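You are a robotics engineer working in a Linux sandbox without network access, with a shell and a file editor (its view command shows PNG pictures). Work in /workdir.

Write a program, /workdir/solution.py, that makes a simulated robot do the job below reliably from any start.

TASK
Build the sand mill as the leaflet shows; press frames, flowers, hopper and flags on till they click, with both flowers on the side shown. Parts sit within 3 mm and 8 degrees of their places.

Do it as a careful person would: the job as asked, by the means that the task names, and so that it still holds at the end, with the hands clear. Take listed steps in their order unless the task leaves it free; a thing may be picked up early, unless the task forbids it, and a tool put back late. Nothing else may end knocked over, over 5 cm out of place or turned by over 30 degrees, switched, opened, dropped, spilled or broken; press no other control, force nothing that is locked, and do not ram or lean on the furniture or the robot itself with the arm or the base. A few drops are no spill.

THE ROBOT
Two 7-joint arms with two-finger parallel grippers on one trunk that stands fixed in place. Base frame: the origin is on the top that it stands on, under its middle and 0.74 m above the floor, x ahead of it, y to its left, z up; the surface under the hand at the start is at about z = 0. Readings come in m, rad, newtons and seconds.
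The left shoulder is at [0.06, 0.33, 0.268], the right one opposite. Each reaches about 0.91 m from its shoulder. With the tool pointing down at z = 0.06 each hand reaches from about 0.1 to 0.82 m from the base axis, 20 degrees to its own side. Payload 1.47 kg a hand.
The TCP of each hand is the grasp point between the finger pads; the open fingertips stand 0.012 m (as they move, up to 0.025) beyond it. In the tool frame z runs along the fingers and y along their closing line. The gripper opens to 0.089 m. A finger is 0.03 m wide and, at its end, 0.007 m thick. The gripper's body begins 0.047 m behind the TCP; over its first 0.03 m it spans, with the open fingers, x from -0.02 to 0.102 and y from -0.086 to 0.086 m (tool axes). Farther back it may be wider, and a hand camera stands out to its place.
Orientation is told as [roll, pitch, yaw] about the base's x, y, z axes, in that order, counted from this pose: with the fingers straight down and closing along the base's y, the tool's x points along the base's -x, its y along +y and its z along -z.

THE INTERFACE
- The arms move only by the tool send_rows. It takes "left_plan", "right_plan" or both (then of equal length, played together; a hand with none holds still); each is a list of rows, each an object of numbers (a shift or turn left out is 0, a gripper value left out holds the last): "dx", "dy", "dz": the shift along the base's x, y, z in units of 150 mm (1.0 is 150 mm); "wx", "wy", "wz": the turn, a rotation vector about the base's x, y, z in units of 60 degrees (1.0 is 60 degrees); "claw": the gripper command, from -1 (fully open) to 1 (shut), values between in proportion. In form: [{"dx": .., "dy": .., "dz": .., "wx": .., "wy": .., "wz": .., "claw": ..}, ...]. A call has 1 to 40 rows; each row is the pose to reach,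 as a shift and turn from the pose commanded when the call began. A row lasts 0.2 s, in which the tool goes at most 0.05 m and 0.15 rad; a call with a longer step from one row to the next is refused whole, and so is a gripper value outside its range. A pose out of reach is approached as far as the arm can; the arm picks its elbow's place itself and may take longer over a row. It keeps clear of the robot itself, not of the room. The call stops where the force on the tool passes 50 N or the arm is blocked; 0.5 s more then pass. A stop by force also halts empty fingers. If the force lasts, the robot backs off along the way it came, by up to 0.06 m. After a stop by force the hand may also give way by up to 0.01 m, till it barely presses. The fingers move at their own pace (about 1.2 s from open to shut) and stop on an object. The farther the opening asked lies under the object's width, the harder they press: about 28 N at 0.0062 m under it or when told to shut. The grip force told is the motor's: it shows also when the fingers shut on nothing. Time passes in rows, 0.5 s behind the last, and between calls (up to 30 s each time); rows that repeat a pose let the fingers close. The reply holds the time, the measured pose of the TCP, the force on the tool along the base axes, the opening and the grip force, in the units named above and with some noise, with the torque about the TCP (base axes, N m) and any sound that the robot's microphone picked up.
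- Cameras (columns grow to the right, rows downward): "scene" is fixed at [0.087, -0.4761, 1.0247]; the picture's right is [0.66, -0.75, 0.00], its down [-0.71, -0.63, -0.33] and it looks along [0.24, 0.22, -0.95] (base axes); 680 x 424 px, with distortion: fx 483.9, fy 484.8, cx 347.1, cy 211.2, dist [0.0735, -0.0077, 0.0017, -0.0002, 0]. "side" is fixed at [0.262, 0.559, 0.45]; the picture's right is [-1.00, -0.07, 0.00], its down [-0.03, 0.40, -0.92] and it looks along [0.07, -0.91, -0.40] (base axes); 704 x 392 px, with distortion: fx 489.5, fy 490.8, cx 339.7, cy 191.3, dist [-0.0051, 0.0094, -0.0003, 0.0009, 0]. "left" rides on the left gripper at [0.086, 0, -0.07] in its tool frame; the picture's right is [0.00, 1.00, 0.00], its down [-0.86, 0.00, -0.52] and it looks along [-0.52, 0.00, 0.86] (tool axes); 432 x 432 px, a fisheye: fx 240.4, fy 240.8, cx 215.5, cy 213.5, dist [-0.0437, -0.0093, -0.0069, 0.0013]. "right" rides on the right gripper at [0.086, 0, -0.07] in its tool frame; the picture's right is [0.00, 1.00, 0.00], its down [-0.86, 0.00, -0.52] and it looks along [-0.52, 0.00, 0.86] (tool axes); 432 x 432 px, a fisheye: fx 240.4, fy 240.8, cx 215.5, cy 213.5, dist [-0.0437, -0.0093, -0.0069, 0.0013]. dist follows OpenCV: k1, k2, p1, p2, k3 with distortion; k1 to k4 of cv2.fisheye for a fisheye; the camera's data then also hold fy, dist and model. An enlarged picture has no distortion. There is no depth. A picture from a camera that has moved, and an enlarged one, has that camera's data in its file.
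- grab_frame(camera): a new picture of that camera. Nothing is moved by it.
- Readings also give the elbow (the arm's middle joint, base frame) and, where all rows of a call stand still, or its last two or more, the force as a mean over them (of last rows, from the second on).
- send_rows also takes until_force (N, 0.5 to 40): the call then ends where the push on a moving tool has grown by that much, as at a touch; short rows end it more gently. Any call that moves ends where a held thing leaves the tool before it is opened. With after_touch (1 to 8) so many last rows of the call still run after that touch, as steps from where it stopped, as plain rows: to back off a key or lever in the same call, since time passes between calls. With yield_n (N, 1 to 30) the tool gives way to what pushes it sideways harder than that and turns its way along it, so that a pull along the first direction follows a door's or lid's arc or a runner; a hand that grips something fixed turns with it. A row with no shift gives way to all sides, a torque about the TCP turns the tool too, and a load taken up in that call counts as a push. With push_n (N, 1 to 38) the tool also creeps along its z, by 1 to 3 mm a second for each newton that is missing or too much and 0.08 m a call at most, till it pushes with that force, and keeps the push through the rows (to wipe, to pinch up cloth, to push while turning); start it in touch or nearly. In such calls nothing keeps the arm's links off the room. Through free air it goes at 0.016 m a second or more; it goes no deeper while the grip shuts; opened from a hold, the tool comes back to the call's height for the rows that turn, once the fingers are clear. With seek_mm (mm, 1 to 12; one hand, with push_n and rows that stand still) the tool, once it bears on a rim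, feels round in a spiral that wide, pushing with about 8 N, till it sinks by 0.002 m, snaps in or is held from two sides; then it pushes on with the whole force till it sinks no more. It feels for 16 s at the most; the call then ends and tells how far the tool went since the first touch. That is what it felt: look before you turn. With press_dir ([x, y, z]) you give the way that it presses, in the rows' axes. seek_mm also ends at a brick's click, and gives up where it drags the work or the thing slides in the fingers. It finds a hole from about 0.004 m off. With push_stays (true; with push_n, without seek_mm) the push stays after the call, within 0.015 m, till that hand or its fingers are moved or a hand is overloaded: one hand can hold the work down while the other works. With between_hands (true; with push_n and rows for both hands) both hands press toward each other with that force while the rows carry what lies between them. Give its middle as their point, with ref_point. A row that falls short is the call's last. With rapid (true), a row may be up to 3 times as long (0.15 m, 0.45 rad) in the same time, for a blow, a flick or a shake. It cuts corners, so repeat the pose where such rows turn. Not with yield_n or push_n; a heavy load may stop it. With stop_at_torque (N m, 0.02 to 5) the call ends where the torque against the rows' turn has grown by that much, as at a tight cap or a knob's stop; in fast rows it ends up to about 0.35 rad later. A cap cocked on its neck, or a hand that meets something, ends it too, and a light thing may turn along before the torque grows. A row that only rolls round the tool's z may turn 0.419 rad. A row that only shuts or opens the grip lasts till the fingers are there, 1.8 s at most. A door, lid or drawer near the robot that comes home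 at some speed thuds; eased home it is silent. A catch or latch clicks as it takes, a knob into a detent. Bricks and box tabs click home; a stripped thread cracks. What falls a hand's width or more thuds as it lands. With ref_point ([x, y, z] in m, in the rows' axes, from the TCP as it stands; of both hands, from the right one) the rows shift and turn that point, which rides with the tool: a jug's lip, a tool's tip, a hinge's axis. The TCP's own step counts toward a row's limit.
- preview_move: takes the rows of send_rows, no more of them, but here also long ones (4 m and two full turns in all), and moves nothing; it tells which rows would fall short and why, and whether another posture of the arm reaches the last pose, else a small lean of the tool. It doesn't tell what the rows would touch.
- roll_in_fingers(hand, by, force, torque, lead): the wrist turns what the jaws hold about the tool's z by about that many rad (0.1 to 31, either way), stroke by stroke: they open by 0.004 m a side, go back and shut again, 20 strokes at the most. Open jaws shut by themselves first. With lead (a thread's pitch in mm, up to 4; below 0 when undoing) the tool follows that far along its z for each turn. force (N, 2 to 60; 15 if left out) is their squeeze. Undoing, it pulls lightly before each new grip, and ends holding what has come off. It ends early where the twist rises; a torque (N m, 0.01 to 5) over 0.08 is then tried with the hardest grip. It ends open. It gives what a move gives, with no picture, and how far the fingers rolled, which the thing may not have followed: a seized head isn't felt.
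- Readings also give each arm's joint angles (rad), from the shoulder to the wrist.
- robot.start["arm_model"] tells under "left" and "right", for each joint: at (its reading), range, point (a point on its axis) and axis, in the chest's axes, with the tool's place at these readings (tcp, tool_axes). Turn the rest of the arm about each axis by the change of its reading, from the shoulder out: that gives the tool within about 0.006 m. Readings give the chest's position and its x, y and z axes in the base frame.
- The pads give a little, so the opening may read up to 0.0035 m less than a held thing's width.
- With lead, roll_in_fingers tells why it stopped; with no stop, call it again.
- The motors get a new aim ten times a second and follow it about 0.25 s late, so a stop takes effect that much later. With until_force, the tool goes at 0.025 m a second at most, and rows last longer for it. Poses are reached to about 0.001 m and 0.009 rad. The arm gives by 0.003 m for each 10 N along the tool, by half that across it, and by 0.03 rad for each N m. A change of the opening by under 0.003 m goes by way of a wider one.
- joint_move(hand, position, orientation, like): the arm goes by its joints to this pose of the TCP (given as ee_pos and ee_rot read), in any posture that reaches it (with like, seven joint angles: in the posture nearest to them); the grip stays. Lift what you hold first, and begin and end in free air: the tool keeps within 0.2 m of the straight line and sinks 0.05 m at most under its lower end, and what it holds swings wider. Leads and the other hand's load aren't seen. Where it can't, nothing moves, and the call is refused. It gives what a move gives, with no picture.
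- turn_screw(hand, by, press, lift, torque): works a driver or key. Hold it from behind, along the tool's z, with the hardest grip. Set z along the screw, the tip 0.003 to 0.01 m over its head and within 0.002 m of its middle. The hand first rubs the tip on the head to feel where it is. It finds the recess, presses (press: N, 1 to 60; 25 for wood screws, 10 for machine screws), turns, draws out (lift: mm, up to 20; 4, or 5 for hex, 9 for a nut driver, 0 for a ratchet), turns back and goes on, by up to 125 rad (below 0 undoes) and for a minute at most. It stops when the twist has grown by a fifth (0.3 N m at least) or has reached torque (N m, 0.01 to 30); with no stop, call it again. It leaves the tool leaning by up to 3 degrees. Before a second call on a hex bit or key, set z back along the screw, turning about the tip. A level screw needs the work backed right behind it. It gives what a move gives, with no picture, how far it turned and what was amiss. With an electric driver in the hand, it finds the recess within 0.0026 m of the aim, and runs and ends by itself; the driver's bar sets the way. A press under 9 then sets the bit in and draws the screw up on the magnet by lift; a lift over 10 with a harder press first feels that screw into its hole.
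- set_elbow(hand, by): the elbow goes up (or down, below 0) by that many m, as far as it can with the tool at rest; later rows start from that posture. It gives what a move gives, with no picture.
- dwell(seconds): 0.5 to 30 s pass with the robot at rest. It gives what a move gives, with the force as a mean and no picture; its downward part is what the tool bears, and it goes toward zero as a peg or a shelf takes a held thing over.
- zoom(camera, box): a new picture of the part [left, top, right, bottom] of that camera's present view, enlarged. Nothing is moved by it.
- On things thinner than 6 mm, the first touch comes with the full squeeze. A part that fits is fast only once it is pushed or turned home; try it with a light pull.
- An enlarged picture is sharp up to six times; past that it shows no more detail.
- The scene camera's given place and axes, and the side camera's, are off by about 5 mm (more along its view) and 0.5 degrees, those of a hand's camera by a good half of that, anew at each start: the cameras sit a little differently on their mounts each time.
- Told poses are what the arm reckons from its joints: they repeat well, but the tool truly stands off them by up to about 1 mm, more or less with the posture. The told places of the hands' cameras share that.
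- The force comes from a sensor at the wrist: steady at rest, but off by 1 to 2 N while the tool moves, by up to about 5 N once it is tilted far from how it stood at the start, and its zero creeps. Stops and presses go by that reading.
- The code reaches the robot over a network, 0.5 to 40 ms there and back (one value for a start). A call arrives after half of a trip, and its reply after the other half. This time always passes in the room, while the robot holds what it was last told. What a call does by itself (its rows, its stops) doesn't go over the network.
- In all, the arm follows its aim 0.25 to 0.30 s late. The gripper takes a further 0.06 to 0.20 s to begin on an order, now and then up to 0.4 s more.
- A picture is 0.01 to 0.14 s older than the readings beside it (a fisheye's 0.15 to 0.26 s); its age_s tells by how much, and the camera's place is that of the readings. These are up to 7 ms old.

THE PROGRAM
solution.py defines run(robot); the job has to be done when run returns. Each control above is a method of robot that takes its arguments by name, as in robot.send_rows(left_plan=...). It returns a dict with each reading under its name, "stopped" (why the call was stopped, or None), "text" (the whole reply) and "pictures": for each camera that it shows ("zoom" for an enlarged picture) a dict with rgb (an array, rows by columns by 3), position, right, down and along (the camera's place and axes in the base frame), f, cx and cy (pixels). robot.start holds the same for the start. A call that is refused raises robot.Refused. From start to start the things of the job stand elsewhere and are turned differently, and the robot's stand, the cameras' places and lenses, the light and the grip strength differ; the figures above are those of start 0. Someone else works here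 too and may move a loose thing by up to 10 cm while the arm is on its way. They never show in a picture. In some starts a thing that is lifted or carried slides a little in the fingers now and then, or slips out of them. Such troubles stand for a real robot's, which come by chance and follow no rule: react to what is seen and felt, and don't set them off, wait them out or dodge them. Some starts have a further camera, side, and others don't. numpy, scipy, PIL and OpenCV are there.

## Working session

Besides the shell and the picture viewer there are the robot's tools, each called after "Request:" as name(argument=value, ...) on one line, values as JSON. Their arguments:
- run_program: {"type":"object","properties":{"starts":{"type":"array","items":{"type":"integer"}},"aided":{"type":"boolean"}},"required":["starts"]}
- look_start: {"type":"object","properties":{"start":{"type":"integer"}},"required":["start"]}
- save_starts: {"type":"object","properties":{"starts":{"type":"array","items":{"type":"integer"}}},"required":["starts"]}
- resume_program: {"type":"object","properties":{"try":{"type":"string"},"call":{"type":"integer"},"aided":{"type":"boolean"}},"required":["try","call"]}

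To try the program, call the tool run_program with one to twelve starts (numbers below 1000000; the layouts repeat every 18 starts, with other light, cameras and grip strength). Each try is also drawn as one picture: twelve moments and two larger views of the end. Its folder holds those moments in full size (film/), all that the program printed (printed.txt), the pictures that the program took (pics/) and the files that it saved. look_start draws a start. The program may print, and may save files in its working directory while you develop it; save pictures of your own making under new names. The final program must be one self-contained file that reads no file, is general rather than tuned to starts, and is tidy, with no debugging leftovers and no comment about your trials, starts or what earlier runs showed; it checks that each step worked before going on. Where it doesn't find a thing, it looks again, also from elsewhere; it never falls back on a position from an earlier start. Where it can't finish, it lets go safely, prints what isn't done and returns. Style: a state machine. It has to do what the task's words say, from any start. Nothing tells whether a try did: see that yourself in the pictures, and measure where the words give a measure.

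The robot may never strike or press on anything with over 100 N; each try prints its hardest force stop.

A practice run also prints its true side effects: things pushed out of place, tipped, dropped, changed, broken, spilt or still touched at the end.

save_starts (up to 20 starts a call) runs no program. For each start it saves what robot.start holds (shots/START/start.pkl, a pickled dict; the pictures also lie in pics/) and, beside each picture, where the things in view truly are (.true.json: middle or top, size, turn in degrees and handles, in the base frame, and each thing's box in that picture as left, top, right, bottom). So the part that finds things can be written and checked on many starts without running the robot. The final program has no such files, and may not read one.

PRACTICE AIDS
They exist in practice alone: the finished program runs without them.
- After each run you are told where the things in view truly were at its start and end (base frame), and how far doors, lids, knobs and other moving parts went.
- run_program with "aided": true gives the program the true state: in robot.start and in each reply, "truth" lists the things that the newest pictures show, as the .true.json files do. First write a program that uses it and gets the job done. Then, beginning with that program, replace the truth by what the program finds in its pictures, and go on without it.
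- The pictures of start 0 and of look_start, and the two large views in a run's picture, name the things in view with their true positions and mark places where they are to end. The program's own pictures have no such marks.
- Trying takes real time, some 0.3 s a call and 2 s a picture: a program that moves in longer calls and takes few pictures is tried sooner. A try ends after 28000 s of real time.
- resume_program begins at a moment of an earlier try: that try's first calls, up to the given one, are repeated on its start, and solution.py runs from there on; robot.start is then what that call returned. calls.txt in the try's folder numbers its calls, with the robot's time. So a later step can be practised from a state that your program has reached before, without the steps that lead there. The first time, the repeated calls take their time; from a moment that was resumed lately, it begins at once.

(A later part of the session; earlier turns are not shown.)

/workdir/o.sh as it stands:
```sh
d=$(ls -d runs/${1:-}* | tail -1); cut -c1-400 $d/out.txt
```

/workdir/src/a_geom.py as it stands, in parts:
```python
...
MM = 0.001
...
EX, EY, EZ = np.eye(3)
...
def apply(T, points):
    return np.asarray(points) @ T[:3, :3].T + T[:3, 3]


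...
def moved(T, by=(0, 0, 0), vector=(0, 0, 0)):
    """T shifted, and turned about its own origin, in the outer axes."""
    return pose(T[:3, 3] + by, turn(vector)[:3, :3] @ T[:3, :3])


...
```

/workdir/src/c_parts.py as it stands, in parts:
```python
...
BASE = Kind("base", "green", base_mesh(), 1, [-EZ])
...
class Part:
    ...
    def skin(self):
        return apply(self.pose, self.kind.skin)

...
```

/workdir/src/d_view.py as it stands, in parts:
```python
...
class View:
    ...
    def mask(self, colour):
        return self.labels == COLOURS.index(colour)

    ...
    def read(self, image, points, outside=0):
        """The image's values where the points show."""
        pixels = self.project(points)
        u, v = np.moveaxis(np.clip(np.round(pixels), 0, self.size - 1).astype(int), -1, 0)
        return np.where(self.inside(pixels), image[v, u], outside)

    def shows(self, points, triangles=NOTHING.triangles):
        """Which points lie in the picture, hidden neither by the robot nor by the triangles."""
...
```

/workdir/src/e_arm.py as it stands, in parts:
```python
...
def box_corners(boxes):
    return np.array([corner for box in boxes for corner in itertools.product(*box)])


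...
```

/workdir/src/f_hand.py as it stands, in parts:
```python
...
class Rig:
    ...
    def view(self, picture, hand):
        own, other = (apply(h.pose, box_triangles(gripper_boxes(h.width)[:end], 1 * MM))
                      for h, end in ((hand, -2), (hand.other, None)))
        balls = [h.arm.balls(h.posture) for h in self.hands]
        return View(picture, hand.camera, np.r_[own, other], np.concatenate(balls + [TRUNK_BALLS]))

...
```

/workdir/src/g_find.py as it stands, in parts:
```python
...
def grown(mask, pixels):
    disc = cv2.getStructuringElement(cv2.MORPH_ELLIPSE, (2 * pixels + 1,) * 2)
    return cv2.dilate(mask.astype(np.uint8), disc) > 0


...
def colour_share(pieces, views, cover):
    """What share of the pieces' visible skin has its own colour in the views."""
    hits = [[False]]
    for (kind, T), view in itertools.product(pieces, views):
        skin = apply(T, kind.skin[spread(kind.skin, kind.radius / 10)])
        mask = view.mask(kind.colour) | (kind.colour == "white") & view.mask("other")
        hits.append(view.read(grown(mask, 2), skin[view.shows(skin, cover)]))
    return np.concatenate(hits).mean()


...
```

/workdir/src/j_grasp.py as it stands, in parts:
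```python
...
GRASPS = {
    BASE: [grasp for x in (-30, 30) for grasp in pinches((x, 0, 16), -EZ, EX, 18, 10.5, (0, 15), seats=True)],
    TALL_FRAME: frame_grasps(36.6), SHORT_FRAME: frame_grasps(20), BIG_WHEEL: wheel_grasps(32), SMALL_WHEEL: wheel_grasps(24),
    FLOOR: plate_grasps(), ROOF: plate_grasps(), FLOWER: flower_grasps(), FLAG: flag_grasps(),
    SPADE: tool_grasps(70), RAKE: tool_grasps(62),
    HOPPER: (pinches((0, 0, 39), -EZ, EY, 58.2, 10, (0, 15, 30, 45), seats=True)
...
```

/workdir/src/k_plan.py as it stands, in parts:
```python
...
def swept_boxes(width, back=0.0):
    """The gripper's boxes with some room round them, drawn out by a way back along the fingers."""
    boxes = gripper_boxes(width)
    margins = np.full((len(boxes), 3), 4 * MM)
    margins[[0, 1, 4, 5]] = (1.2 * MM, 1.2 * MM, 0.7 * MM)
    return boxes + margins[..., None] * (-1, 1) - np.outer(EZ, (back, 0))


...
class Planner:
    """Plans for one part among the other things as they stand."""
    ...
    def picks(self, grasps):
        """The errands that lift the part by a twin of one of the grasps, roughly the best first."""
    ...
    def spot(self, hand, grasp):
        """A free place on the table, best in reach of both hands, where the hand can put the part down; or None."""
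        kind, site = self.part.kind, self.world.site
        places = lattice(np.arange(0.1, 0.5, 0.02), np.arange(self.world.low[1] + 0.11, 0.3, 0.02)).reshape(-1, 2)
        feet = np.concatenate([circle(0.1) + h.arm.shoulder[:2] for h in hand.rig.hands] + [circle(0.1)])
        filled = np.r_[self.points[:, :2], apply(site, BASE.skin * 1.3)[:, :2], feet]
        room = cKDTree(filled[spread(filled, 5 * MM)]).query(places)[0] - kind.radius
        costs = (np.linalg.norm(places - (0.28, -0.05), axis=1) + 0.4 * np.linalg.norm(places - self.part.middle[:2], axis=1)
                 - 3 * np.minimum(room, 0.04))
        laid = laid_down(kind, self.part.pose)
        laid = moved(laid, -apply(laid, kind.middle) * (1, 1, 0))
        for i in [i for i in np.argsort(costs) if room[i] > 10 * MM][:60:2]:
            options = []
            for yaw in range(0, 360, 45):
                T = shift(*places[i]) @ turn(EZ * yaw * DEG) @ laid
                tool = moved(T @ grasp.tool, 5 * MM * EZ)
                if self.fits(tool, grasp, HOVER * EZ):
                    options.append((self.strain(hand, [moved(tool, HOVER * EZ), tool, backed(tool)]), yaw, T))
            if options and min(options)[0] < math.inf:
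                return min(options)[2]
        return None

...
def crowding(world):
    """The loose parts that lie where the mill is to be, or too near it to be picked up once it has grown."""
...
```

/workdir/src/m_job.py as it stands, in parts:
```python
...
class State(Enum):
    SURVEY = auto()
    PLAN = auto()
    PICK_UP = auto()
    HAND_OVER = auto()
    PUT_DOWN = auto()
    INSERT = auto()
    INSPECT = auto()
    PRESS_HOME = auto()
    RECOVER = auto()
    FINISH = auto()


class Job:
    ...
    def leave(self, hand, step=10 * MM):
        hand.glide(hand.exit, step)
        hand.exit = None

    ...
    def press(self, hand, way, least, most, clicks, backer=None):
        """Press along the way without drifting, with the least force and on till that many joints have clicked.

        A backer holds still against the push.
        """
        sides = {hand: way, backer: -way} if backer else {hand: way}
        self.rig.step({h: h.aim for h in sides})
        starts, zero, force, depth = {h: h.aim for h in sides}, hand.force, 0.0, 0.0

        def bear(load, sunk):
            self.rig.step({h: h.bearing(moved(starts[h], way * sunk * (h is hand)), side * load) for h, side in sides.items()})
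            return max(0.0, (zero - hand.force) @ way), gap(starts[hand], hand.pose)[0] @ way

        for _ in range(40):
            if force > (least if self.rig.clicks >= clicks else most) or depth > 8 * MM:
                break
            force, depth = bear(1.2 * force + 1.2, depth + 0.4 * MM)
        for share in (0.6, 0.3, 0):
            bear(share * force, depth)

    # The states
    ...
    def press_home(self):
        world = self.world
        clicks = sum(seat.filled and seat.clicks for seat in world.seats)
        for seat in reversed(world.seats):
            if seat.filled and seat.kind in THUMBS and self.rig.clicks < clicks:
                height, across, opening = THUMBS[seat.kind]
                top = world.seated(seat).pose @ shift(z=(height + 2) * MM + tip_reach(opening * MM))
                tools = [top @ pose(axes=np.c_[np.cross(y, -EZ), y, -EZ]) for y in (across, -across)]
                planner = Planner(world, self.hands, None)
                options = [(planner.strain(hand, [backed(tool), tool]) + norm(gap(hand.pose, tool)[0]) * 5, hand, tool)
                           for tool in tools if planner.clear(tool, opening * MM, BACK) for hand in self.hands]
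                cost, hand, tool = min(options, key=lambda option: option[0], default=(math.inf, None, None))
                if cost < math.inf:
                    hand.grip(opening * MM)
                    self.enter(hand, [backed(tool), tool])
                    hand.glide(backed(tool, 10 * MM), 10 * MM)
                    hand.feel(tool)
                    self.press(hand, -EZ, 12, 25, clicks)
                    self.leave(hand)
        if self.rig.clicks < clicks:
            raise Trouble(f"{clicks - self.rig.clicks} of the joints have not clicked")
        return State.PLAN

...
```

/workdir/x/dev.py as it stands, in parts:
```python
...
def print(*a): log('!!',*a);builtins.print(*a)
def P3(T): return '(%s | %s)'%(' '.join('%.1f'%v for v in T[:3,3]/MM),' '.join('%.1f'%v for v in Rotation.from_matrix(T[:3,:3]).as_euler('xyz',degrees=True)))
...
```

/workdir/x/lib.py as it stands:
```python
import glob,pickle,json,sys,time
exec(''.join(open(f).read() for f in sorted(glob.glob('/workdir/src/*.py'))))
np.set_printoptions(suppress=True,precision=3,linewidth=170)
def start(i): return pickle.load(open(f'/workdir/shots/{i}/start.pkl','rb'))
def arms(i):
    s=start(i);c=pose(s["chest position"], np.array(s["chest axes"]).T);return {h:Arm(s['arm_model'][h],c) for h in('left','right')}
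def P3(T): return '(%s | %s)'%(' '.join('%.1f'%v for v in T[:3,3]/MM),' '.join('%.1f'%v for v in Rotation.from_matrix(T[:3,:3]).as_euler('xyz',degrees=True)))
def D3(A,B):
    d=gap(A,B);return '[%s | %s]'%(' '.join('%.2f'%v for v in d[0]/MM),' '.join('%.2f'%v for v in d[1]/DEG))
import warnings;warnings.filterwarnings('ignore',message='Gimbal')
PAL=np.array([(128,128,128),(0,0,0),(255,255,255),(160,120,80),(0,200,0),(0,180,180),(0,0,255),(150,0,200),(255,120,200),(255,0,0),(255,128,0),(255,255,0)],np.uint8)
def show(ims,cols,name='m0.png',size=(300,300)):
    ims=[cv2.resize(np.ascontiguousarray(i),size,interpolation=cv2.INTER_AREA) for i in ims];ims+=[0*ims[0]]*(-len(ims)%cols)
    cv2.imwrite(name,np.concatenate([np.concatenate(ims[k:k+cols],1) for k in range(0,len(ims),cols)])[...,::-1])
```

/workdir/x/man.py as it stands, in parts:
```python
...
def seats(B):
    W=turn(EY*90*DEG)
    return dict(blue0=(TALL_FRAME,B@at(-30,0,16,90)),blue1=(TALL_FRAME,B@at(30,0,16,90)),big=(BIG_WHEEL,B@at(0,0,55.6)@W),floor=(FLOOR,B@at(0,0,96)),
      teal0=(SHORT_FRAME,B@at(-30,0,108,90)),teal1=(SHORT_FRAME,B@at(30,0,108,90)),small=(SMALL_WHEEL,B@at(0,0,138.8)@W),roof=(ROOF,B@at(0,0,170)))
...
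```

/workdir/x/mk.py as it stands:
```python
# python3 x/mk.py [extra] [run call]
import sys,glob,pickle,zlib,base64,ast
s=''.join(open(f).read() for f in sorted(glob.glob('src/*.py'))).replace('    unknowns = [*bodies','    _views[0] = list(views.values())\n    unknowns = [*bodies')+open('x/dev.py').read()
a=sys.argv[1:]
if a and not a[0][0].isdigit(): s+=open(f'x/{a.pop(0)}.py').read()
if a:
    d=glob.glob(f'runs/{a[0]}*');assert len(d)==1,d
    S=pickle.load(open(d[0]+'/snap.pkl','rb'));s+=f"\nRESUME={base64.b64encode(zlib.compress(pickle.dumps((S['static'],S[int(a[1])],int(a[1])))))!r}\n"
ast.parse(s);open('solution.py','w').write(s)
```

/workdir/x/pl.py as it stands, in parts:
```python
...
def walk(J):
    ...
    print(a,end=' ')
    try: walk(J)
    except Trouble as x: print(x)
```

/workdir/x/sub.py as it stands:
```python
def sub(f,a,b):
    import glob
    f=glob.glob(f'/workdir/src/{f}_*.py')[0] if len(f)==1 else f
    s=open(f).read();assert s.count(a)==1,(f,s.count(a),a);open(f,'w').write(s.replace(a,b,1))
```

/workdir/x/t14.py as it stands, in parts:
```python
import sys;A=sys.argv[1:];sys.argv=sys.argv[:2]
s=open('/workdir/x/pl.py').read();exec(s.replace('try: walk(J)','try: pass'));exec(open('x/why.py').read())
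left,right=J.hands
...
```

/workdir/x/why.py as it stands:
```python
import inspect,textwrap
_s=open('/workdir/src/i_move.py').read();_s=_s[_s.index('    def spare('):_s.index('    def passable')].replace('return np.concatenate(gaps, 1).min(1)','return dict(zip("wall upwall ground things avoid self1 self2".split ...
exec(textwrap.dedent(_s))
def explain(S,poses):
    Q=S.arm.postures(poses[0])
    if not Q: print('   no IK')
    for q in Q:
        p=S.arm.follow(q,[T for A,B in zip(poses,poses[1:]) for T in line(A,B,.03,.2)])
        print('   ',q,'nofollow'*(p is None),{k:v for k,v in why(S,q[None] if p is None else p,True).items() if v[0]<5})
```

```bash
cd /workdir; sh o.sh 032_start0 | grep -E "FIND|CAM" | cut -c1-170; sh o.sh 032_start11 | sed -n '/PICK_UP/,$p' | cut -c1-200; sh o.sh 032_start11 | grep CAM;  sh o.sh 032_start2 | sed -n '/INSERT/,$p' | sed 's/ q\[[^]]*\]//; s/stopped in row.*line/STOP/' | cut -c1-180
```

```text
  FIND base (350.4 -245.5 -0.2 | -0.0 -0.0 -88.8) [[(0, 0.75, 3560), (3, 0.65, 3792)], (0.93, 0.97)]
  CAM left (-0.6 -0.7 1.5 | -0.1 0.0 -0.1)
  CAM right (-1.9 -0.3 -2.2 | -0.2 0.1 -0.1)
  FIND roof (383.0 -443.6 -0.6 | -0.2 -0.0 56.8) [[(0, 0.74, 7164), (0, 0.66, 7049)], [(0, 0.74, 7292), (0, 0.63, 7194)], [(0, 0.74, 7290), (0, 0.63, 7197)], [(0, 0.75, 1
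  FIND floor (264.9 -454.6 -0.1 | -0.0 -0.0 90.0) [[(0, 0.77, 1986), (175, 0.55, 1618)], (0.94, 0.94)]
  FIND yellow wheel (152.8 -159.7 31.8 | -90.0 2.3 173.2) [[(89, 0.75, 1323), (89, 0.7, 1308), (89, 0.4, 1353)], (0.94, 0.94)]
  FIND orange wheel (268.8 64.2 23.8 | -90.0 -5.8 179.6) [[(89, 0.73, 971), (128, 0.41, 962), (37, 0.41, 983)], (0.81, 0.81)]
  FIND hopper (151.3 -477.8 -0.1 | -0.0 -0.0 4.9) [[(0, 0.7, 1194), (169, 0.6, 675), (54, 0.53, 1092)], (0.98, 0.98)]
  FIND blue frame (395.2 -60.2 15.7 | 0.0 -0.1 -0.0) [[(0, 0.68, 1489), (0, 0.68, 1488), (2, 0.34, 1430)], (0.85, 0.84)]
  FIND blue frame (394.5 38.7 15.8 | -0.4 -0.1 -0.3) [[(0, 0.69, 1472), (0, 0.68, 1494), (0, 0.55, 1515)], (0.83, 0.82)]
  FIND teal frame (395.1 -10.1 15.5 | -0.1 -0.2 -0.1) [[(0, 0.72, 1251), (2, 0.58, 1211), (3, 0.44, 1128)], (0.87, 0.86)]
  FIND teal frame (395.0 -109.8 15.7 | -0.0 -0.1 -0.0) [[(0, 0.68, 1333), (0, 0.68, 1334), (0, 0.68, 1334)], (0.83, 0.82)]
  FIND sieve (208.0 -320.9 0.1 | 0.0 0.0 26.5) [[(0, 0.69, 596), (129, 0.57, 407), (140, 0.57, 474)], (0.97, 0.97)]
  FIND flower (270.0 -612.4 21.8 | 1.1 -1.6 29.9) [[(1, 0.75, 833), (177, 0.71, 774), (9, 0.73, 850)], (0.84, 0.84)]
  FIND flower (327.2 -594.7 21.0 | 2.6 1.2 -23.8) [[(176, 0.71, 811), (2, 0.73, 874), (3, 0.72, 874)], (0.83, 0.81)]
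  FIND spade (390.3 -561.7 3.5 | -0.2 -0.5 89.4) [[(0, 0.69, 635), (0, 0.69, 635), (0, 0.68, 635)], (0.69, 0.73)]
  FIND rake (389.2 -628.4 4.0 | 0.0 -0.1 90.0) [[(0, 0.61, 1085), (3, 0.58, 1065), (0, 0.53, 1108)], (0.54, 0.61)]
  FIND flag (222.2 -402.9 6.2 | -74.9 74.5 19.4) [[(86, 0.75, 553), (100, 0.49, 527), (87, 0.51, 521)], (0.86, 0.89)]
  FIND flag (299.9 -368.3 6.0 | -65.9 53.4 -6.6) [[(75, 0.77, 693), (77, 0.65, 684), (75, 0.59, 687)], (0.91, 0.91)]
== 58 PICK_UP clicks 0 blue frame left seat 1  (395.2 240.0 15.7 | -0.1 0.2 179.8) lean 0 cost 0.1
   #59 t=76.5 cpu 6.3 send_rows  left (302.0 84.3 371.8 | -0.1 13.0 -70.1) F[-0.3, 0.1, -0.2] w26.0/0
   #60 t=80.2 cpu 0.2 joint_move  left (394.7 239.8 148.9 | 0.0 0.0 -179.8) F[-0.1, -0.4, -0.2] w26.0/0 q[0.26 -0.30 0.00 2.60 0.00 0.85 0.27] dq 0.00
  fit1 blue frame s 0.78 c 0.94 n 234 v1 (395.3 239.9 15.8 | -0.1 -0.1 179.7) moved [0.2 -0.1 -0.2 | 0.1 0.1 -0.1]
   #63 t=82.3 cpu 0.1 send_rows  left (395.3 239.4 128.9 | 0.0 0.0 179.6) F[-0.2, 0.1, 0.2] w26.0/0
   #64 t=85.6 cpu 0.0 send_rows until_force=4 left (395.4 239.8 89.0 | 0.0 0.0 179.6) F[-0.1, 0.0, 0.4] w26.0/0
   #65 t=87.1 cpu 0.0 send_rows  left (395.4 239.8 88.9 | 0.0 0.0 179.6) F[-0.2, 0.0, 0.3] w8.0/28
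   #66 t=88.7 cpu 0.0 send_rows  left (395.6 239.7 114.6 | 0.0 0.0 179.6) F[0.0, 0.0, -0.2] w8.0/28
   #67 t=90.2 cpu 0.0 send_rows  left (394.9 239.9 213.2 | 0.0 -0.1 179.6) F[-0.1, 0.0, -0.6] w8.0/28
== 67 INSERT clicks 0
   #68 t=92.8 cpu 0.4 joint_move  left (370.9 3.0 191.4 | 7.3 1.7 -172.6) F[-0.4, 0.3, -0.2] w8.0/28 q[0.79 -0.10 0.00 2.29 0.07 0.83 0.87] dq 0.03
   #69 t=94.5 cpu 0.0 joint_move  left (314.0 -25.3 144.8 | 0.2 0.2 -176.8) F[-0.1, -0.1, -0.1] w8.0/28 q[0.85 -0.00 0.10 2.30 -0.00 0.84 1.01] dq 0.10
   #70 t=101.0 cpu 1.0 joint_move  right (144.0 -54.6 402.2 | -0.3 -13.9 5.2) F[-0.6, 0.5, -0.6] w88.8/0 q[0.63 -0.81 0.48 2.15 0.14 1.59 -2.22] dq 0.05
   #71 t=102.4 cpu 0.0 joint_move  right (172.8 -51.9 214.9 | -0.3 -14.0 4.9) F[-0.6, 0.9, -0.3] w88.8/0 q[0.68 -0.80 0.60 2.69 0.23 1.05 -2.19] dq 0.04
   #72 t=104.9 cpu 0.0 send_rows  left (312.9 -24.0 114.4 | 0.2 0.2 -176.8) F[-0.2, 0.3, 0.4] w8.0/28
  fit2 blue frame s 0.74 c 0.50 n 391 v2 (313.6 -24.7 41.6 | 0.1 0.2 -177.0) moved [0.6 -0.5 0.3 | 0.0 -0.2 -0.3]
  fit2 base s 0.73 c 0.97 n 1453 v2 (315.6 -54.9 -0.1 | 0.1 0.1 -87.0) moved [0.7 -0.7 -0.2 | 0.0 -0.0 -0.1]
!! INSERT: the blue frame is not where it was expected
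== 75 RECOVER clicks 0
   #76 t=107.6 cpu 0.6 send_rows  left (313.3 -24.0 144.5 | 0.2 0.2 -176.8) F[-0.3, -0.3, -0.1] w8.0/28
== 76 FINISH clicks 0
  CAM left (1.0 -0.4 -2.0 | 0.1 -0.2 0.2)
  CAM right (-0.8 -1.4 7.1 | 0.2 0.3 0.1)
== 88 INSERT clicks 0
   #89 t=125.2 cpu 0.3 joint_move  right (267.5 -172.3 285.4 | 0.0 -18.9 80.2) F[-0.3, 0.7, 1.0] w34.6/0 dq 0.02
   #90 t=126.5 cpu 0.4 joint_move  left (349.9 121.1 191.3 | 0.7 5.1 173.1) F[0.2, -0.5, -0.1] w8.0/28 dq 0.03
   #91 t=127.7 cpu 0.0 joint_move  left (299.2 41.2 143.8 | 0.0 0.4 179.4) F[0.1, -0.4, 0.1] w8.0/28 dq 0.04
   #92 t=129.6 cpu 0.2 send_rows  left (299.5 41.3 114.3 | 0.1 0.4 179.4) F[0.0, -0.5, 0.2] w8.0/28
  fit4 blue frame s 0.71 c 0.80 n 402 v2 (300.1 41.1 40.9 | 0.0 0.4 179.1) moved [0.0 -0.5 0.0 | -0.1 -0.1 -0.5]
  fit4 base s 0.75 c 0.99 n 1162 v2 (300.1 10.8 -0.4 | 0.1 0.1 -90.1) moved [0.3 -0.8 -0.2 | 0.0 -0.0 0.1]
  HOLD (0.2 0.0 73.6 | 179.9 0.0 -179.7)
   #96 t=132.2 cpu 0.3 send_rows  left (299.9 40.9 103.6 | 0.0 0.0 179.9) F[0.1, -0.7, 0.1] w8.0/28
  fit5 blue frame s 0.70 c 0.66 n 398 v2 (299.8 40.7 29.6 | 0.0 -0.1 179.7) moved [-0.2 -0.2 -0.4 | -0.1 0.1 0.1]
  fit5 base s 0.74 c 0.99 n 1067 v2 (300.0 10.8 -0.5 | 0.1 0.1 -90.1) moved [-0.1 0.0 -0.2 | 0.0 -0.0 0.0]
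  HOLD (-0.1 0.2 73.8 | -180.0 0.1 -179.8)
   #100 t=134.5 cpu 0.3 send_rows  left (299.9 40.9 101.0 | 0.0 -0.1 179.9) F[0.1, -0.5, -0.1] w8.0/28
   #101 t=137.3 cpu 0.0 send_rows until_force=3 left (299.9 40.9 90.9 | 0.0 -0.1 179.9) F[-0.1, -0.5, 0.1] w8.0/28
   #102 t=138.4 cpu 0.0 send_rows  left (300.0 40.8 91.1 | 0.0 0.0 179.9) F[0.1, -0.4, -0.1] w8.0/28
   #103 t=139.6 cpu 0.0 send_rows  left (299.9 40.7 90.4 | 0.0 0.0 179.9) F[0.0, -0.5, 0.7] w8.0/28
   #104 t=140.7 cpu 0.0 send_rows  left (299.6 41.4 90.2 | 0.0 0.1 179.9) F[0.9, -0.8, 2.8] w8.0/28
   #105 t=141.9 cpu 0.0 send_rows  left (299.4 41.1 90.1 | 0.0 0.2 179.9) F[0.6, 0.2, 6.6] w8.0/28
   #106 t=143.1 cpu 0.0 send_rows  left (299.3 41.3 89.3 | -0.1 0.1 179.9) F[-0.2, -2.2, 7.9] w8.0/28 heard: snap
   #107 t=144.2 cpu 0.0 send_rows  left (299.4 41.3 89.3 | -0.1 0.1 179.9) F[-0.6, -1.2, 11.9] w8.0/28
   #108 t=145.4 cpu 0.0 send_rows  left (299.4 41.2 89.3 | -0.2 0.0 179.9) F[-0.6, -0.1, 8.8] w8.0/28
   #109 t=146.6 cpu 0.0 send_rows  left (299.5 41.4 89.3 | -0.1 0.0 179.8) F[-0.8, -1.4, 5.2] w8.0/28
   #110 t=147.7 cpu 0.0 send_rows  left (300.3 41.3 89.1 | -0.2 0.0 179.9) F[-0.1, -0.4, 0.7] w8.0/28 heard: pop
   #111 t=149.1 cpu 0.0 send_rows  left (300.3 41.3 89.1 | -0.2 0.0 179.9) F[0.1, -0.5, 0.1] w25.1/0
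   #112 t=151.0 cpu 0.0 send_rows  left (299.8 41.2 149.3 | -0.2 0.0 179.9) F[-0.1, -0.5, 0.2] w25.1/0
== 112 INSPECT clicks 0
  fit6 blue frame s 0.75 c 0.79 n 672 v2 (300.2 40.9 15.6 | -0.2 0.3 -0.1) moved [0.3 -0.7 -0.3 | -0.3 0.3 0.1]
  fit6 base s 0.72 c 0.99 n 1010 v2 (300.0 11.2 -0.2 | 0.0 0.1 -90.2) moved [0.2 -0.4 -0.0 | -0.0 0.0 -0.0]
  CHECK blue frame 0.4 mm 0.4 deg (-29.7 0.1 15.7 | -0.3 0.3 90.1)
== 115 PLAN clicks 0
== 115 PRESS_HOME clicks 0
   #116 t=153.8 cpu 0.5 send_rows  left (299.9 41.2 149.2 | -0.2 0.0 179.9) F[0.2, -0.9, 0.3] w35.3/0
   #117 t=156.4 cpu 0.1 joint_move  left (300.2 40.9 189.9 | 0.2 -0.1 89.8) F[0.1, -0.3, 0.3] w35.3/0 dq 0.02
   #118 t=158.2 cpu 0.0 send_rows  left (300.2 41.0 139.0 | 0.2 -0.2 89.9) F[-0.2, -0.2, 0.4] w35.3/0
   #119 t=160.9 cpu 0.0 send_rows until_force=3 left (300.2 40.9 129.8 | 0.2 -0.1 89.9) F[0.0, -0.7, 0.2] w35.3/0
   #120 t=162.1 cpu 0.0 send_rows  left (300.2 41.0 129.8 | 0.2 -0.1 89.9) F[0.0, -0.6, 0.2] w35.3/0
   #121 t=163.2 cpu 0.0 send_rows  left (299.9 41.2 128.3 | 0.2 -0.1 89.9) F[0.2, -0.5, 0.3] w35.3/0
   #122 t=164.4 cpu 0.0 send_rows  left (300.1 41.1 127.8 | 0.1 -0.1 89.9) F[0.4, -0.6, 2.0] w35.3/0
   #123 t=165.6 cpu 0.0 send_rows  left (300.1 41.9 127.9 | 0.0 0.0 89.9) F[0.6, -0.8, 4.1] w35.3/1
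   #124 t=166.7 cpu 0.0 send_rows  left (300.2 41.7 127.8 | -0.1 0.1 89.8) F[-0.4, -0.6, 7.6] w35.7/0
   #125 t=167.9 cpu 0.0 send_rows  left (300.1 41.4 127.8 | -0.2 0.0 89.9) F[-0.2, -1.3, 11.1] w35.7/1 heard: snap
   #126 t=169.1 cpu 0.0 send_rows  left (300.4 41.4 127.6 | 0.0 -0.1 89.9) F[-0.2, -1.2, 15.9] w36.1/3
   #127 t=170.8 cpu 0.0 send_rows  left (299.1 41.8 127.5 | 0.0 -0.2 89.8) F[-2.6, 1.1, 13.5] w36.9/5
   #128 t=172.0 cpu 0.0 send_rows  left (299.4 41.7 127.8 | -0.1 -0.2 89.8) F[-1.1, 1.6, 7.4] w35.0/1
   #129 t=173.2 cpu 0.0 send_rows  left (299.9 41.4 128.2 | 0.1 -0.2 89.8) F[-0.1, -0.5, 0.7] w34.6/0 heard: pop stopped in row 3 (left hand): the held thing left the tool; the com
   #130 t=175.1 cpu 0.0 send_rows  left (300.7 41.0 189.3 | 0.0 -0.1 89.8) F[0.1, -0.6, 0.0] w34.6/0
!! PRESS_HOME: 1 of the joints have not clicked
== 130 RECOVER clicks 0
== 130 FINISH clicks 0
```

```bash
cd /workdir && python3 mont.py m0.png 1 runs/032_start11/fit002.jpg runs/032_start2/fit005.jpg >/dev/null 2>&1; cat mont.py; cat > x/t16.py <<'EOF'
import sys;A=sys.argv[1:];sys.argv=sys.argv[:2]
s=open('/workdir/x/pl.py').read();exec(s.replace('try: walk(J)','try: pass'));exec(open('x/why.py').read())
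base=next(p for p in W.loose if p.kind is BASE);W.site=base.pose;W.loose.remove(base);W.seats[0].filled=True
for p in crowding(W):
    print(p.kind.name,P3(p.pose),apply(p.pose,[(0,0,-.009),(0,0,.072)]));P=Planner(W,J.hands,p)
    E=[e for _,e in itertools.islice(P.picks(GRASPS[p.kind]),6)];print([(e.hand.name,round(e.cost,1)) for e in E])
    for e in E[:2]: print(P.spot(e.hand,e.grasp))
EOF
timeout 200 python3 x/t16.py 032_start0
```

```text
import sys
from PIL import Image
def mont(files,out,cols,crop=None,size=None,rot=0):
    ims=[Image.open(f).convert('RGB') if isinstance(f,str) else f for f in files]
    if rot: ims=[i.rotate(rot,Image.BICUBIC) for i in ims]
    if crop: ims=[i.crop(((i.width-i.height)//2,0,(i.width+i.height)//2,i.height)) for i in ims]
    if size: ims=[i.resize((int(i.width*size),int(i.height*size)),Image.LANCZOS) for i in ims]
    w=max(i.width for i in ims);h=max(i.height for i in ims)
    im=Image.new('RGB',(w*cols,h*((len(ims)+cols-1)//cols)))
    for k,i in enumerate(ims): im.paste(i,((k%cols)*w,(k//cols)*h))
    im.save(out)
if __name__=='__main__':
    mont(sys.argv[3:],sys.argv[1],int(sys.argv[2]))
032_start0 flag (299.9 -368.3 6.0 | -65.9 53.4 -6.6) [[ 0.296 -0.376  0.004]
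 [ 0.331 -0.306  0.024]]
[('right', np.float64(0.4)), ('right', np.float64(0.5)), ('right', np.float64(1.7)), ('left', np.float64(1.0)), ('right', np.float64(1.3)), ('right', np.float64(1.8))]
None
None
```

View /workdir/m0.png

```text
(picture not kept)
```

```bash
cd /workdir
cat > /tmp/e.py <<'EOF'
exec(open('x/sub.py').read())
sub('g','''        mask = view.mask(kind.colour) | (kind.colour == "white") & view.mask("other")
        hits.append(view.read(grown(mask, 2), skin[view.shows(skin, cover)]))
''','''        in_shade = {"white": "other", "blue": "teal"}.get(kind.colour, kind.colour)
        lit = view.shows(skin, cover) & (view.read(view.mask("dark"), skin) == 0)
        hits.append(view.read(grown(view.mask(kind.colour) | view.mask(in_shade), 2), skin[lit]))
''')
sub('k','''        laid = moved(laid, -apply(laid, kind.middle) * (1, 1, 0))
''','''        lowest = apply(laid @ grasp.tool, box_corners(swept_boxes(grasp.opening)))[:, 2].min()
        laid = moved(laid, EZ * np.clip(1 * MM - lowest, 0, 15 * MM) - apply(laid, kind.middle) * (1, 1, 0))
''')
sub('k','tool = moved(T @ grasp.tool, 5 * MM * EZ)','tool = T @ grasp.tool')
sub('m','''        for share in (0.6, 0.3, 0):
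            bear(share * force, depth)
''','''        for share in (0.6, 0.3, 0) if backer else ():
            bear(share * force, depth)
''')
sub('m','''                    self.press(hand, -EZ, 12, 25, clicks)
                    self.leave(hand)''','''                    self.press(hand, -EZ, 12, 25, clicks)
                    self.leave(hand, 30 * MM)''')
EOF
python3 /tmp/e.py && python3 x/mk.py && cat > o3.sh <<'EOF'
# compact log: sh o3.sh run [from-regex] [to-regex]
sh o.sh $1 | sed -n "/${2:-.}/,/${3:-ZZZZ}/p" | sed 's/ q\[[^]]*\]//; s/stopped in row.*as was asked.*/STOP/; s/ t=[0-9.]* cpu [0-9.]*//; s/send_rows *//; s/until_force=/u/' | cut -c1-170
EOF
cat > o4.sh <<'EOF'
# summary of runs: sh o4.sh prefix
for d in runs/$1*; do echo "--- $d"; python3 - $d <<'PY'
import sys,re
o=[];cpu=0
for l in open(sys.argv[1]+'/out.txt'):
    m=re.search(r'cpu ([\d.]+)',l);cpu+=float(m[1]) if m else 0
    if l.startswith('=='):
        w=l.split();st=w[2]
        if st=='PICK_UP': o.append('| '+w[1]+':'+re.sub(r'ight|eft|seat |frame |wheel ','',l.split(None,5)[5].split('(')[0]).strip().replace('None','ASIDE'))
        elif st not in('PLAN','INSERT','INSPECT','PUT_DOWN','HAND_OVER'): o.append(w[1]+':'+st)
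    elif 'heard' in l: o.append(l.split()[0]+'<'+','.join(re.findall('snap|pop|click|thud|crack',l.split('heard')[1]))+'>')
    elif l.startswith('!!'): o.append('\n  '+l.strip()[:150]+'\n')
    elif 'CHECK' in l: o.append('%s/%s'%re.search(r'([\d.]+) mm ([\d.]+) deg',l).groups())
    elif l.startswith('Traceback'): o.append('TRACEBACK')
print(*o,'cpu %d'%cpu)
PY
done
EOF
```

```text
(no output)
```

Request:
run_program(starts=[0,11,2])

```text
start 0: the program ran to its end; ended at 160 s after 116 calls; force stops 0; side effects: none; picture: runs/033_start0/film.png
truly, at the start (base frame, m): green mill base middle [0.35, -0.245, 0.014], turned -89.0 degrees; white mill floor middle [0.265, -0.455, 0.008], turned -90.0 degrees; purple mill roof middle [0.382, -0.444, 0.008], turned 57.0 degrees; yellow mill wheel middle [0.153, -0.165, 0.031], turned 173.0 degrees; orange mill wheel middle [0.269, 0.058, 0.023], turned 180.0 degrees; red toy spade middle [0.39, -0.562, 0.053], turned -90.0 degrees; blue toy rake middle [0.39, -0.628, 0.048], turned -90.0 degrees; white sieve middle [0.208, -0.321, 0.014], turned -178.0 degrees; tall blue frame middle [0.395, 0.04, 0.055], turned -90.0 degrees; short teal frame middle [0.395, -0.01, 0.046], turned -90.0 degrees; tall blue frame middle [0.395, -0.06, 0.055], turned -90.0 degrees; short teal frame middle [0.395, -0.11, 0.046], turned -90.0 degrees; pink flower middle [0.326, -0.595, 0.03], turned -84.0 degrees; yellow flag middle [0.209, -0.373, 0.005], turned 18.0 degrees; pink flower middle [0.27, -0.613, 0.03], turned -90.0 degrees; yellow flag middle [0.307, -0.336, 0.007], turned -8.0 degrees
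truly, at the end (base frame, m): green mill base middle [0.353, -0.247, 0.014], turned -87.0 degrees; white mill floor middle [0.265, -0.455, 0.008], turned -90.0 degrees; purple mill roof middle [0.382, -0.444, 0.008], turned 57.0 degrees; yellow mill wheel middle [0.153, -0.165, 0.031], turned 173.0 degrees; orange mill wheel middle [0.269, 0.058, 0.023], turned 180.0 degrees; red toy spade middle [0.39, -0.562, 0.053], turned -90.0 degrees; blue toy rake middle [0.39, -0.628, 0.048], turned -90.0 degrees; white sieve middle [0.208, -0.321, 0.014], turned -178.0 degrees; tall blue frame middle [0.395, 0.04, 0.055], turned -90.0 degrees; short teal frame middle [0.395, -0.01, 0.046], turned -90.0 degrees; tall blue frame middle [0.352, -0.217, 0.055], turned -88.0 degrees; short teal frame middle [0.395, -0.11, 0.046], turned -90.0 degrees; pink flower middle [0.326, -0.595, 0.03], turned -84.0 degrees; yellow flag middle [0.209, -0.373, 0.005], turned 18.0 degrees; pink flower middle [0.27, -0.613, 0.03], turned -90.0 degrees; yellow flag middle [0.195, -0.035, 0.004], turned -85.0 degrees
PICK_UP: the blue frame is not where it was expected

start 11: the program ran to its end; ended at 471 s after 358 calls; force stops 0; side effects: none; picture: runs/033_start11/film.png
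truly, at the start (base frame, m): green mill base middle [0.315, -0.055, 0.014], turned -87.0 degrees; white mill floor middle [0.184, -0.161, 0.008], turned -100.0 degrees; purple mill roof middle [0.357, -0.218, 0.008], turned -6.0 degrees; yellow mill wheel middle [0.291, 0.095, 0.031], turned -175.0 degrees; orange mill wheel middle [0.215, 0.213, 0.023], turned -160.0 degrees; red toy spade middle [0.39, -0.362, 0.053], turned -90.0 degrees; blue toy rake middle [0.39, -0.428, 0.048], turned -90.0 degrees; white sieve middle [0.436, -0.135, 0.014], turned -66.0 degrees; tall blue frame middle [0.395, 0.24, 0.055], turned -90.0 degrees; short teal frame middle [0.395, 0.19, 0.046], turned -90.0 degrees; tall blue frame middle [0.395, 0.14, 0.055], turned -90.0 degrees; short teal frame middle [0.395, 0.09, 0.046], turned -90.0 degrees; pink flower middle [0.31, -0.366, 0.03], turned -105.0 degrees; yellow flag middle [0.488, -0.081, 0.004], turned -30.0 degrees; pink flower middle [0.27, -0.428, 0.03], turned -90.0 degrees; yellow flag middle [0.3, -0.254, 0.004], turned 38.0 degrees
truly, at the end (base frame, m): green mill base middle [0.309, -0.048, 0.014], turned -86.0 degrees; white mill floor middle [0.308, -0.047, 0.104], turned -87.0 degrees; purple mill roof middle [0.357, -0.218, 0.008], turned -6.0 degrees; yellow mill wheel middle [0.308, -0.053, 0.056], turned 3.0 degrees; orange mill wheel middle [0.309, -0.052, 0.139], turned -177.0 degrees; red toy spade middle [0.39, -0.362, 0.053], turned -90.0 degrees; blue toy rake middle [0.39, -0.428, 0.048], turned -90.0 degrees; white sieve middle [0.436, -0.135, 0.014], turned -66.0 degrees; tall blue frame middle [0.307, -0.018, 0.055], turned -86.0 degrees; short teal frame middle [0.31, -0.077, 0.138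], turned -87.0 degrees; tall blue frame middle [0.31, -0.078, 0.055], turned -87.0 degrees; short teal frame middle [0.307, -0.017, 0.138], turned -87.0 degrees; pink flower middle [0.31, -0.366, 0.03], turned -105.0 degrees; yellow flag middle [0.488, -0.081, 0.004], turned -30.0 degrees; pink flower middle [0.27, -0.428, 0.03], turned -90.0 degrees; yellow flag middle [0.3, -0.254, 0.004], turned 38.0 degrees
PLAN: no way was found to fetch the roof

start 2: the program ran to its end; ended at 234 s after 176 calls; force stops 0; side effects: none; picture: runs/033_start2/film.png
truly, at the start (base frame, m): green mill base middle [0.257, 0.012, 0.014], turned 3.0 degrees; white mill floor middle [0.108, -0.07, 0.008], turned -113.0 degrees; purple mill roof middle [0.308, -0.175, 0.008], turned -117.0 degrees; yellow mill wheel middle [0.215, 0.161, 0.031], turned 160.0 degrees; orange mill wheel middle [0.195, 0.294, 0.023], turned 180.0 degrees; red toy spade middle [0.34, -0.312, 0.053], turned -90.0 degrees; blue toy rake middle [0.34, -0.378, 0.048], turned -90.0 degrees; white sieve middle [0.401, -0.039, 0.014], turned -159.0 degrees; tall blue frame middle [0.345, 0.29, 0.055], turned -90.0 degrees; short teal frame middle [0.345, 0.24, 0.046], turned -90.0 degrees; tall blue frame middle [0.345, 0.19, 0.055], turned -90.0 degrees; short teal frame middle [0.345, 0.14, 0.046], turned -90.0 degrees; pink flower middle [0.22, -0.312, 0.03], turned -90.0 degrees; yellow flag middle [0.157, -0.413, 0.004], turned -8.0 degrees; pink flower middle [0.29, -0.362, 0.03], turned -78.0 degrees; yellow flag middle [0.487, -0.331, 0.004], turned 18.0 degrees
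truly, at the end (base frame, m): green mill base middle [0.3, 0.014, 0.014], turned -90.0 degrees; white mill floor middle [0.108, -0.07, 0.008], turned -113.0 degrees; purple mill roof middle [0.308, -0.175, 0.008], turned -117.0 degrees; yellow mill wheel middle [0.301, 0.009, 0.056], turned -180.0 degrees; orange mill wheel middle [0.195, 0.294, 0.023], turned 180.0 degrees; red toy spade middle [0.34, -0.312, 0.053], turned -90.0 degrees; blue toy rake middle [0.34, -0.378, 0.048], turned -90.0 degrees; white sieve middle [0.401, -0.039, 0.014], turned -159.0 degrees; tall blue frame middle [0.3, -0.016, 0.055], turned -90.0 degrees; short teal frame middle [0.345, 0.24, 0.046], turned -90.0 degrees; tall blue frame middle [0.3, 0.044, 0.055], turned -89.0 degrees; short teal frame middle [0.345, 0.14, 0.046], turned -90.0 degrees; pink flower middle [0.22, -0.312, 0.03], turned -90.0 degrees; yellow flag middle [0.157, -0.413, 0.004], turned -8.0 degrees; pink flower middle [0.29, -0.362, 0.03], turned -78.0 degrees; yellow flag middle [0.487, -0.331, 0.004], turned 18.0 degrees
PLAN: no way was found to fetch the floor
```

```bash
cd /workdir; sh o4.sh 033
```

```text
--- runs/033_start0
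0:SURVEY | 57:flag r ASIDE | 74:blue r 1 #104<snap> 0.2/0.8 | 109:blue r 2 
  !! PICK_UP: the blue frame is not where it was expected
 115:RECOVER 116:FINISH cpu 11
--- runs/033_start11
0:SURVEY | 57:blue l 1 #86<snap> 0.3/0.2 | 91:blue l 2 #120<snap> 1.2/0.4 | 125:yellow r 3 0.3/0.2 | 156:floor l 4 0.5/0.1 | 186:teal l 5 #208<pop> #211<pop,snap> 0.1/0.2 221:PRESS_HOME #247<snap,snap> | 248:teal l 6 #274<pop,pop,snap> 0.1/0.2 284:PRESS_HOME #299<pop> #300<snap> #312<snap> #313<pop> #324<snap> #326<snap> | 327:orange r 7 0.5/0.2 
  !! PLAN: no way was found to fetch the roof
 358:RECOVER 358:FINISH cpu 31
--- runs/033_start2
0:SURVEY | 61:base r 0 | 80:blue l 1 #106<snap> 0.3/0.3 | 112:blue l 2 #139<snap> 0.5/0.3 | 144:yellow r 3 0.9/0.2 
  !! PLAN: no way was found to fetch the floor
 176:RECOVER 176:FINISH cpu 16
```

```bash
cd /workdir && sh o3.sh 033_start0 '#97 ' | cut -c1-140; sh o3.sh 033_start11 '#206 ' '== 248' | grep -v -E "HOLD|joint_move" | cut -c1-140
```

```text
   #97 right (353.1 -216.3 101.4 | -0.4 -0.1 -177.1) F[-0.2, 0.2, -0.2] w8.0/28
   #98 u3 right (353.3 -216.4 90.4 | -0.4 -0.2 -177.1) F[-0.1, 0.2, -0.2] w8.0/28
   #99 right (353.4 -216.3 90.6 | -0.4 -0.1 -177.1) F[0.1, 0.3, -0.3] w8.0/28
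   #100 right (352.7 -217.0 90.3 | -0.4 -0.1 -177.1) F[0.0, 0.2, -0.4] w8.0/28
   #101 right (352.9 -216.9 89.9 | -0.4 -0.1 -177.1) F[0.3, 0.2, 1.9] w8.0/28
   #102 right (352.5 -216.7 89.8 | -0.4 0.1 -177.1) F[0.6, -0.4, 4.8] w8.0/28
   #103 right (352.3 -216.4 89.6 | -0.2 0.1 -177.6) F[0.1, 0.3, 8.3] w8.0/28
   #104 right (352.3 -216.5 88.8 | -0.2 0.1 -177.6) F[0.8, 1.0, 10.6] w8.0/28 heard: snap
   #105 right (352.3 -216.2 88.8 | -0.1 -0.1 -177.6) F[-0.1, 0.1, 0.0] w25.3/0
   #106 right (350.3 -217.5 143.1 | -0.1 -0.3 -177.4) F[-0.1, 0.1, -0.3] w25.3/0
== 106 INSPECT clicks 1
  fit6 blue frame s 0.73 c 0.97 n 481 v2 (352.1 -215.6 15.9 | -0.1 -0.1 2.3) moved [2.2 0.0 -0.2 | -0.2 0.1 1.0]
  fit6 base s 0.68 c 0.83 n 1362 v2 (353.5 -245.6 -0.1 | 0.1 0.1 -87.0) moved [2.9 0.0 -0.1 | 0.0 -0.0 1.7]
  CHECK blue frame 0.2 mm 0.8 deg (-30.0 0.2 16.0 | -0.2 0.1 89.3)
== 109 PLAN clicks 1
== 109 PICK_UP clicks 1 blue frame right seat 2  (394.5 38.6 15.8 | -0.4 -0.1 -0.3) lean 0 cost 0.1
   #110 right (350.3 -217.5 142.8 | -0.1 -0.3 -177.4) F[-0.1, 0.3, 0.0] w25.3/0
   #111 joint_move  left (202.1 -29.9 349.1 | 0.1 -18.8 -55.0) F[0.3, -0.1, 0.1] w88.8/0 dq 0.00
   #112 joint_move  right (394.2 38.2 148.8 | 0.3 0.1 179.9) F[0.0, 0.1, 0.0] w25.3/0 dq 0.09
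  fit7 blue frame s 0.80 c 0.42 n 552 v2 (395.2 40.8 15.7 | -0.2 0.0 -0.2) moved [0.8 1.9 -0.3 | -0.2 0.0 0.1]
!! PICK_UP: the blue frame is not where it was expected
== 115 RECOVER clicks 1
   #116 right (394.2 39.6 149.0 | 0.3 0.1 179.9) F[-0.2, 0.2, -0.2] w25.3/0
== 116 FINISH clicks 1
```

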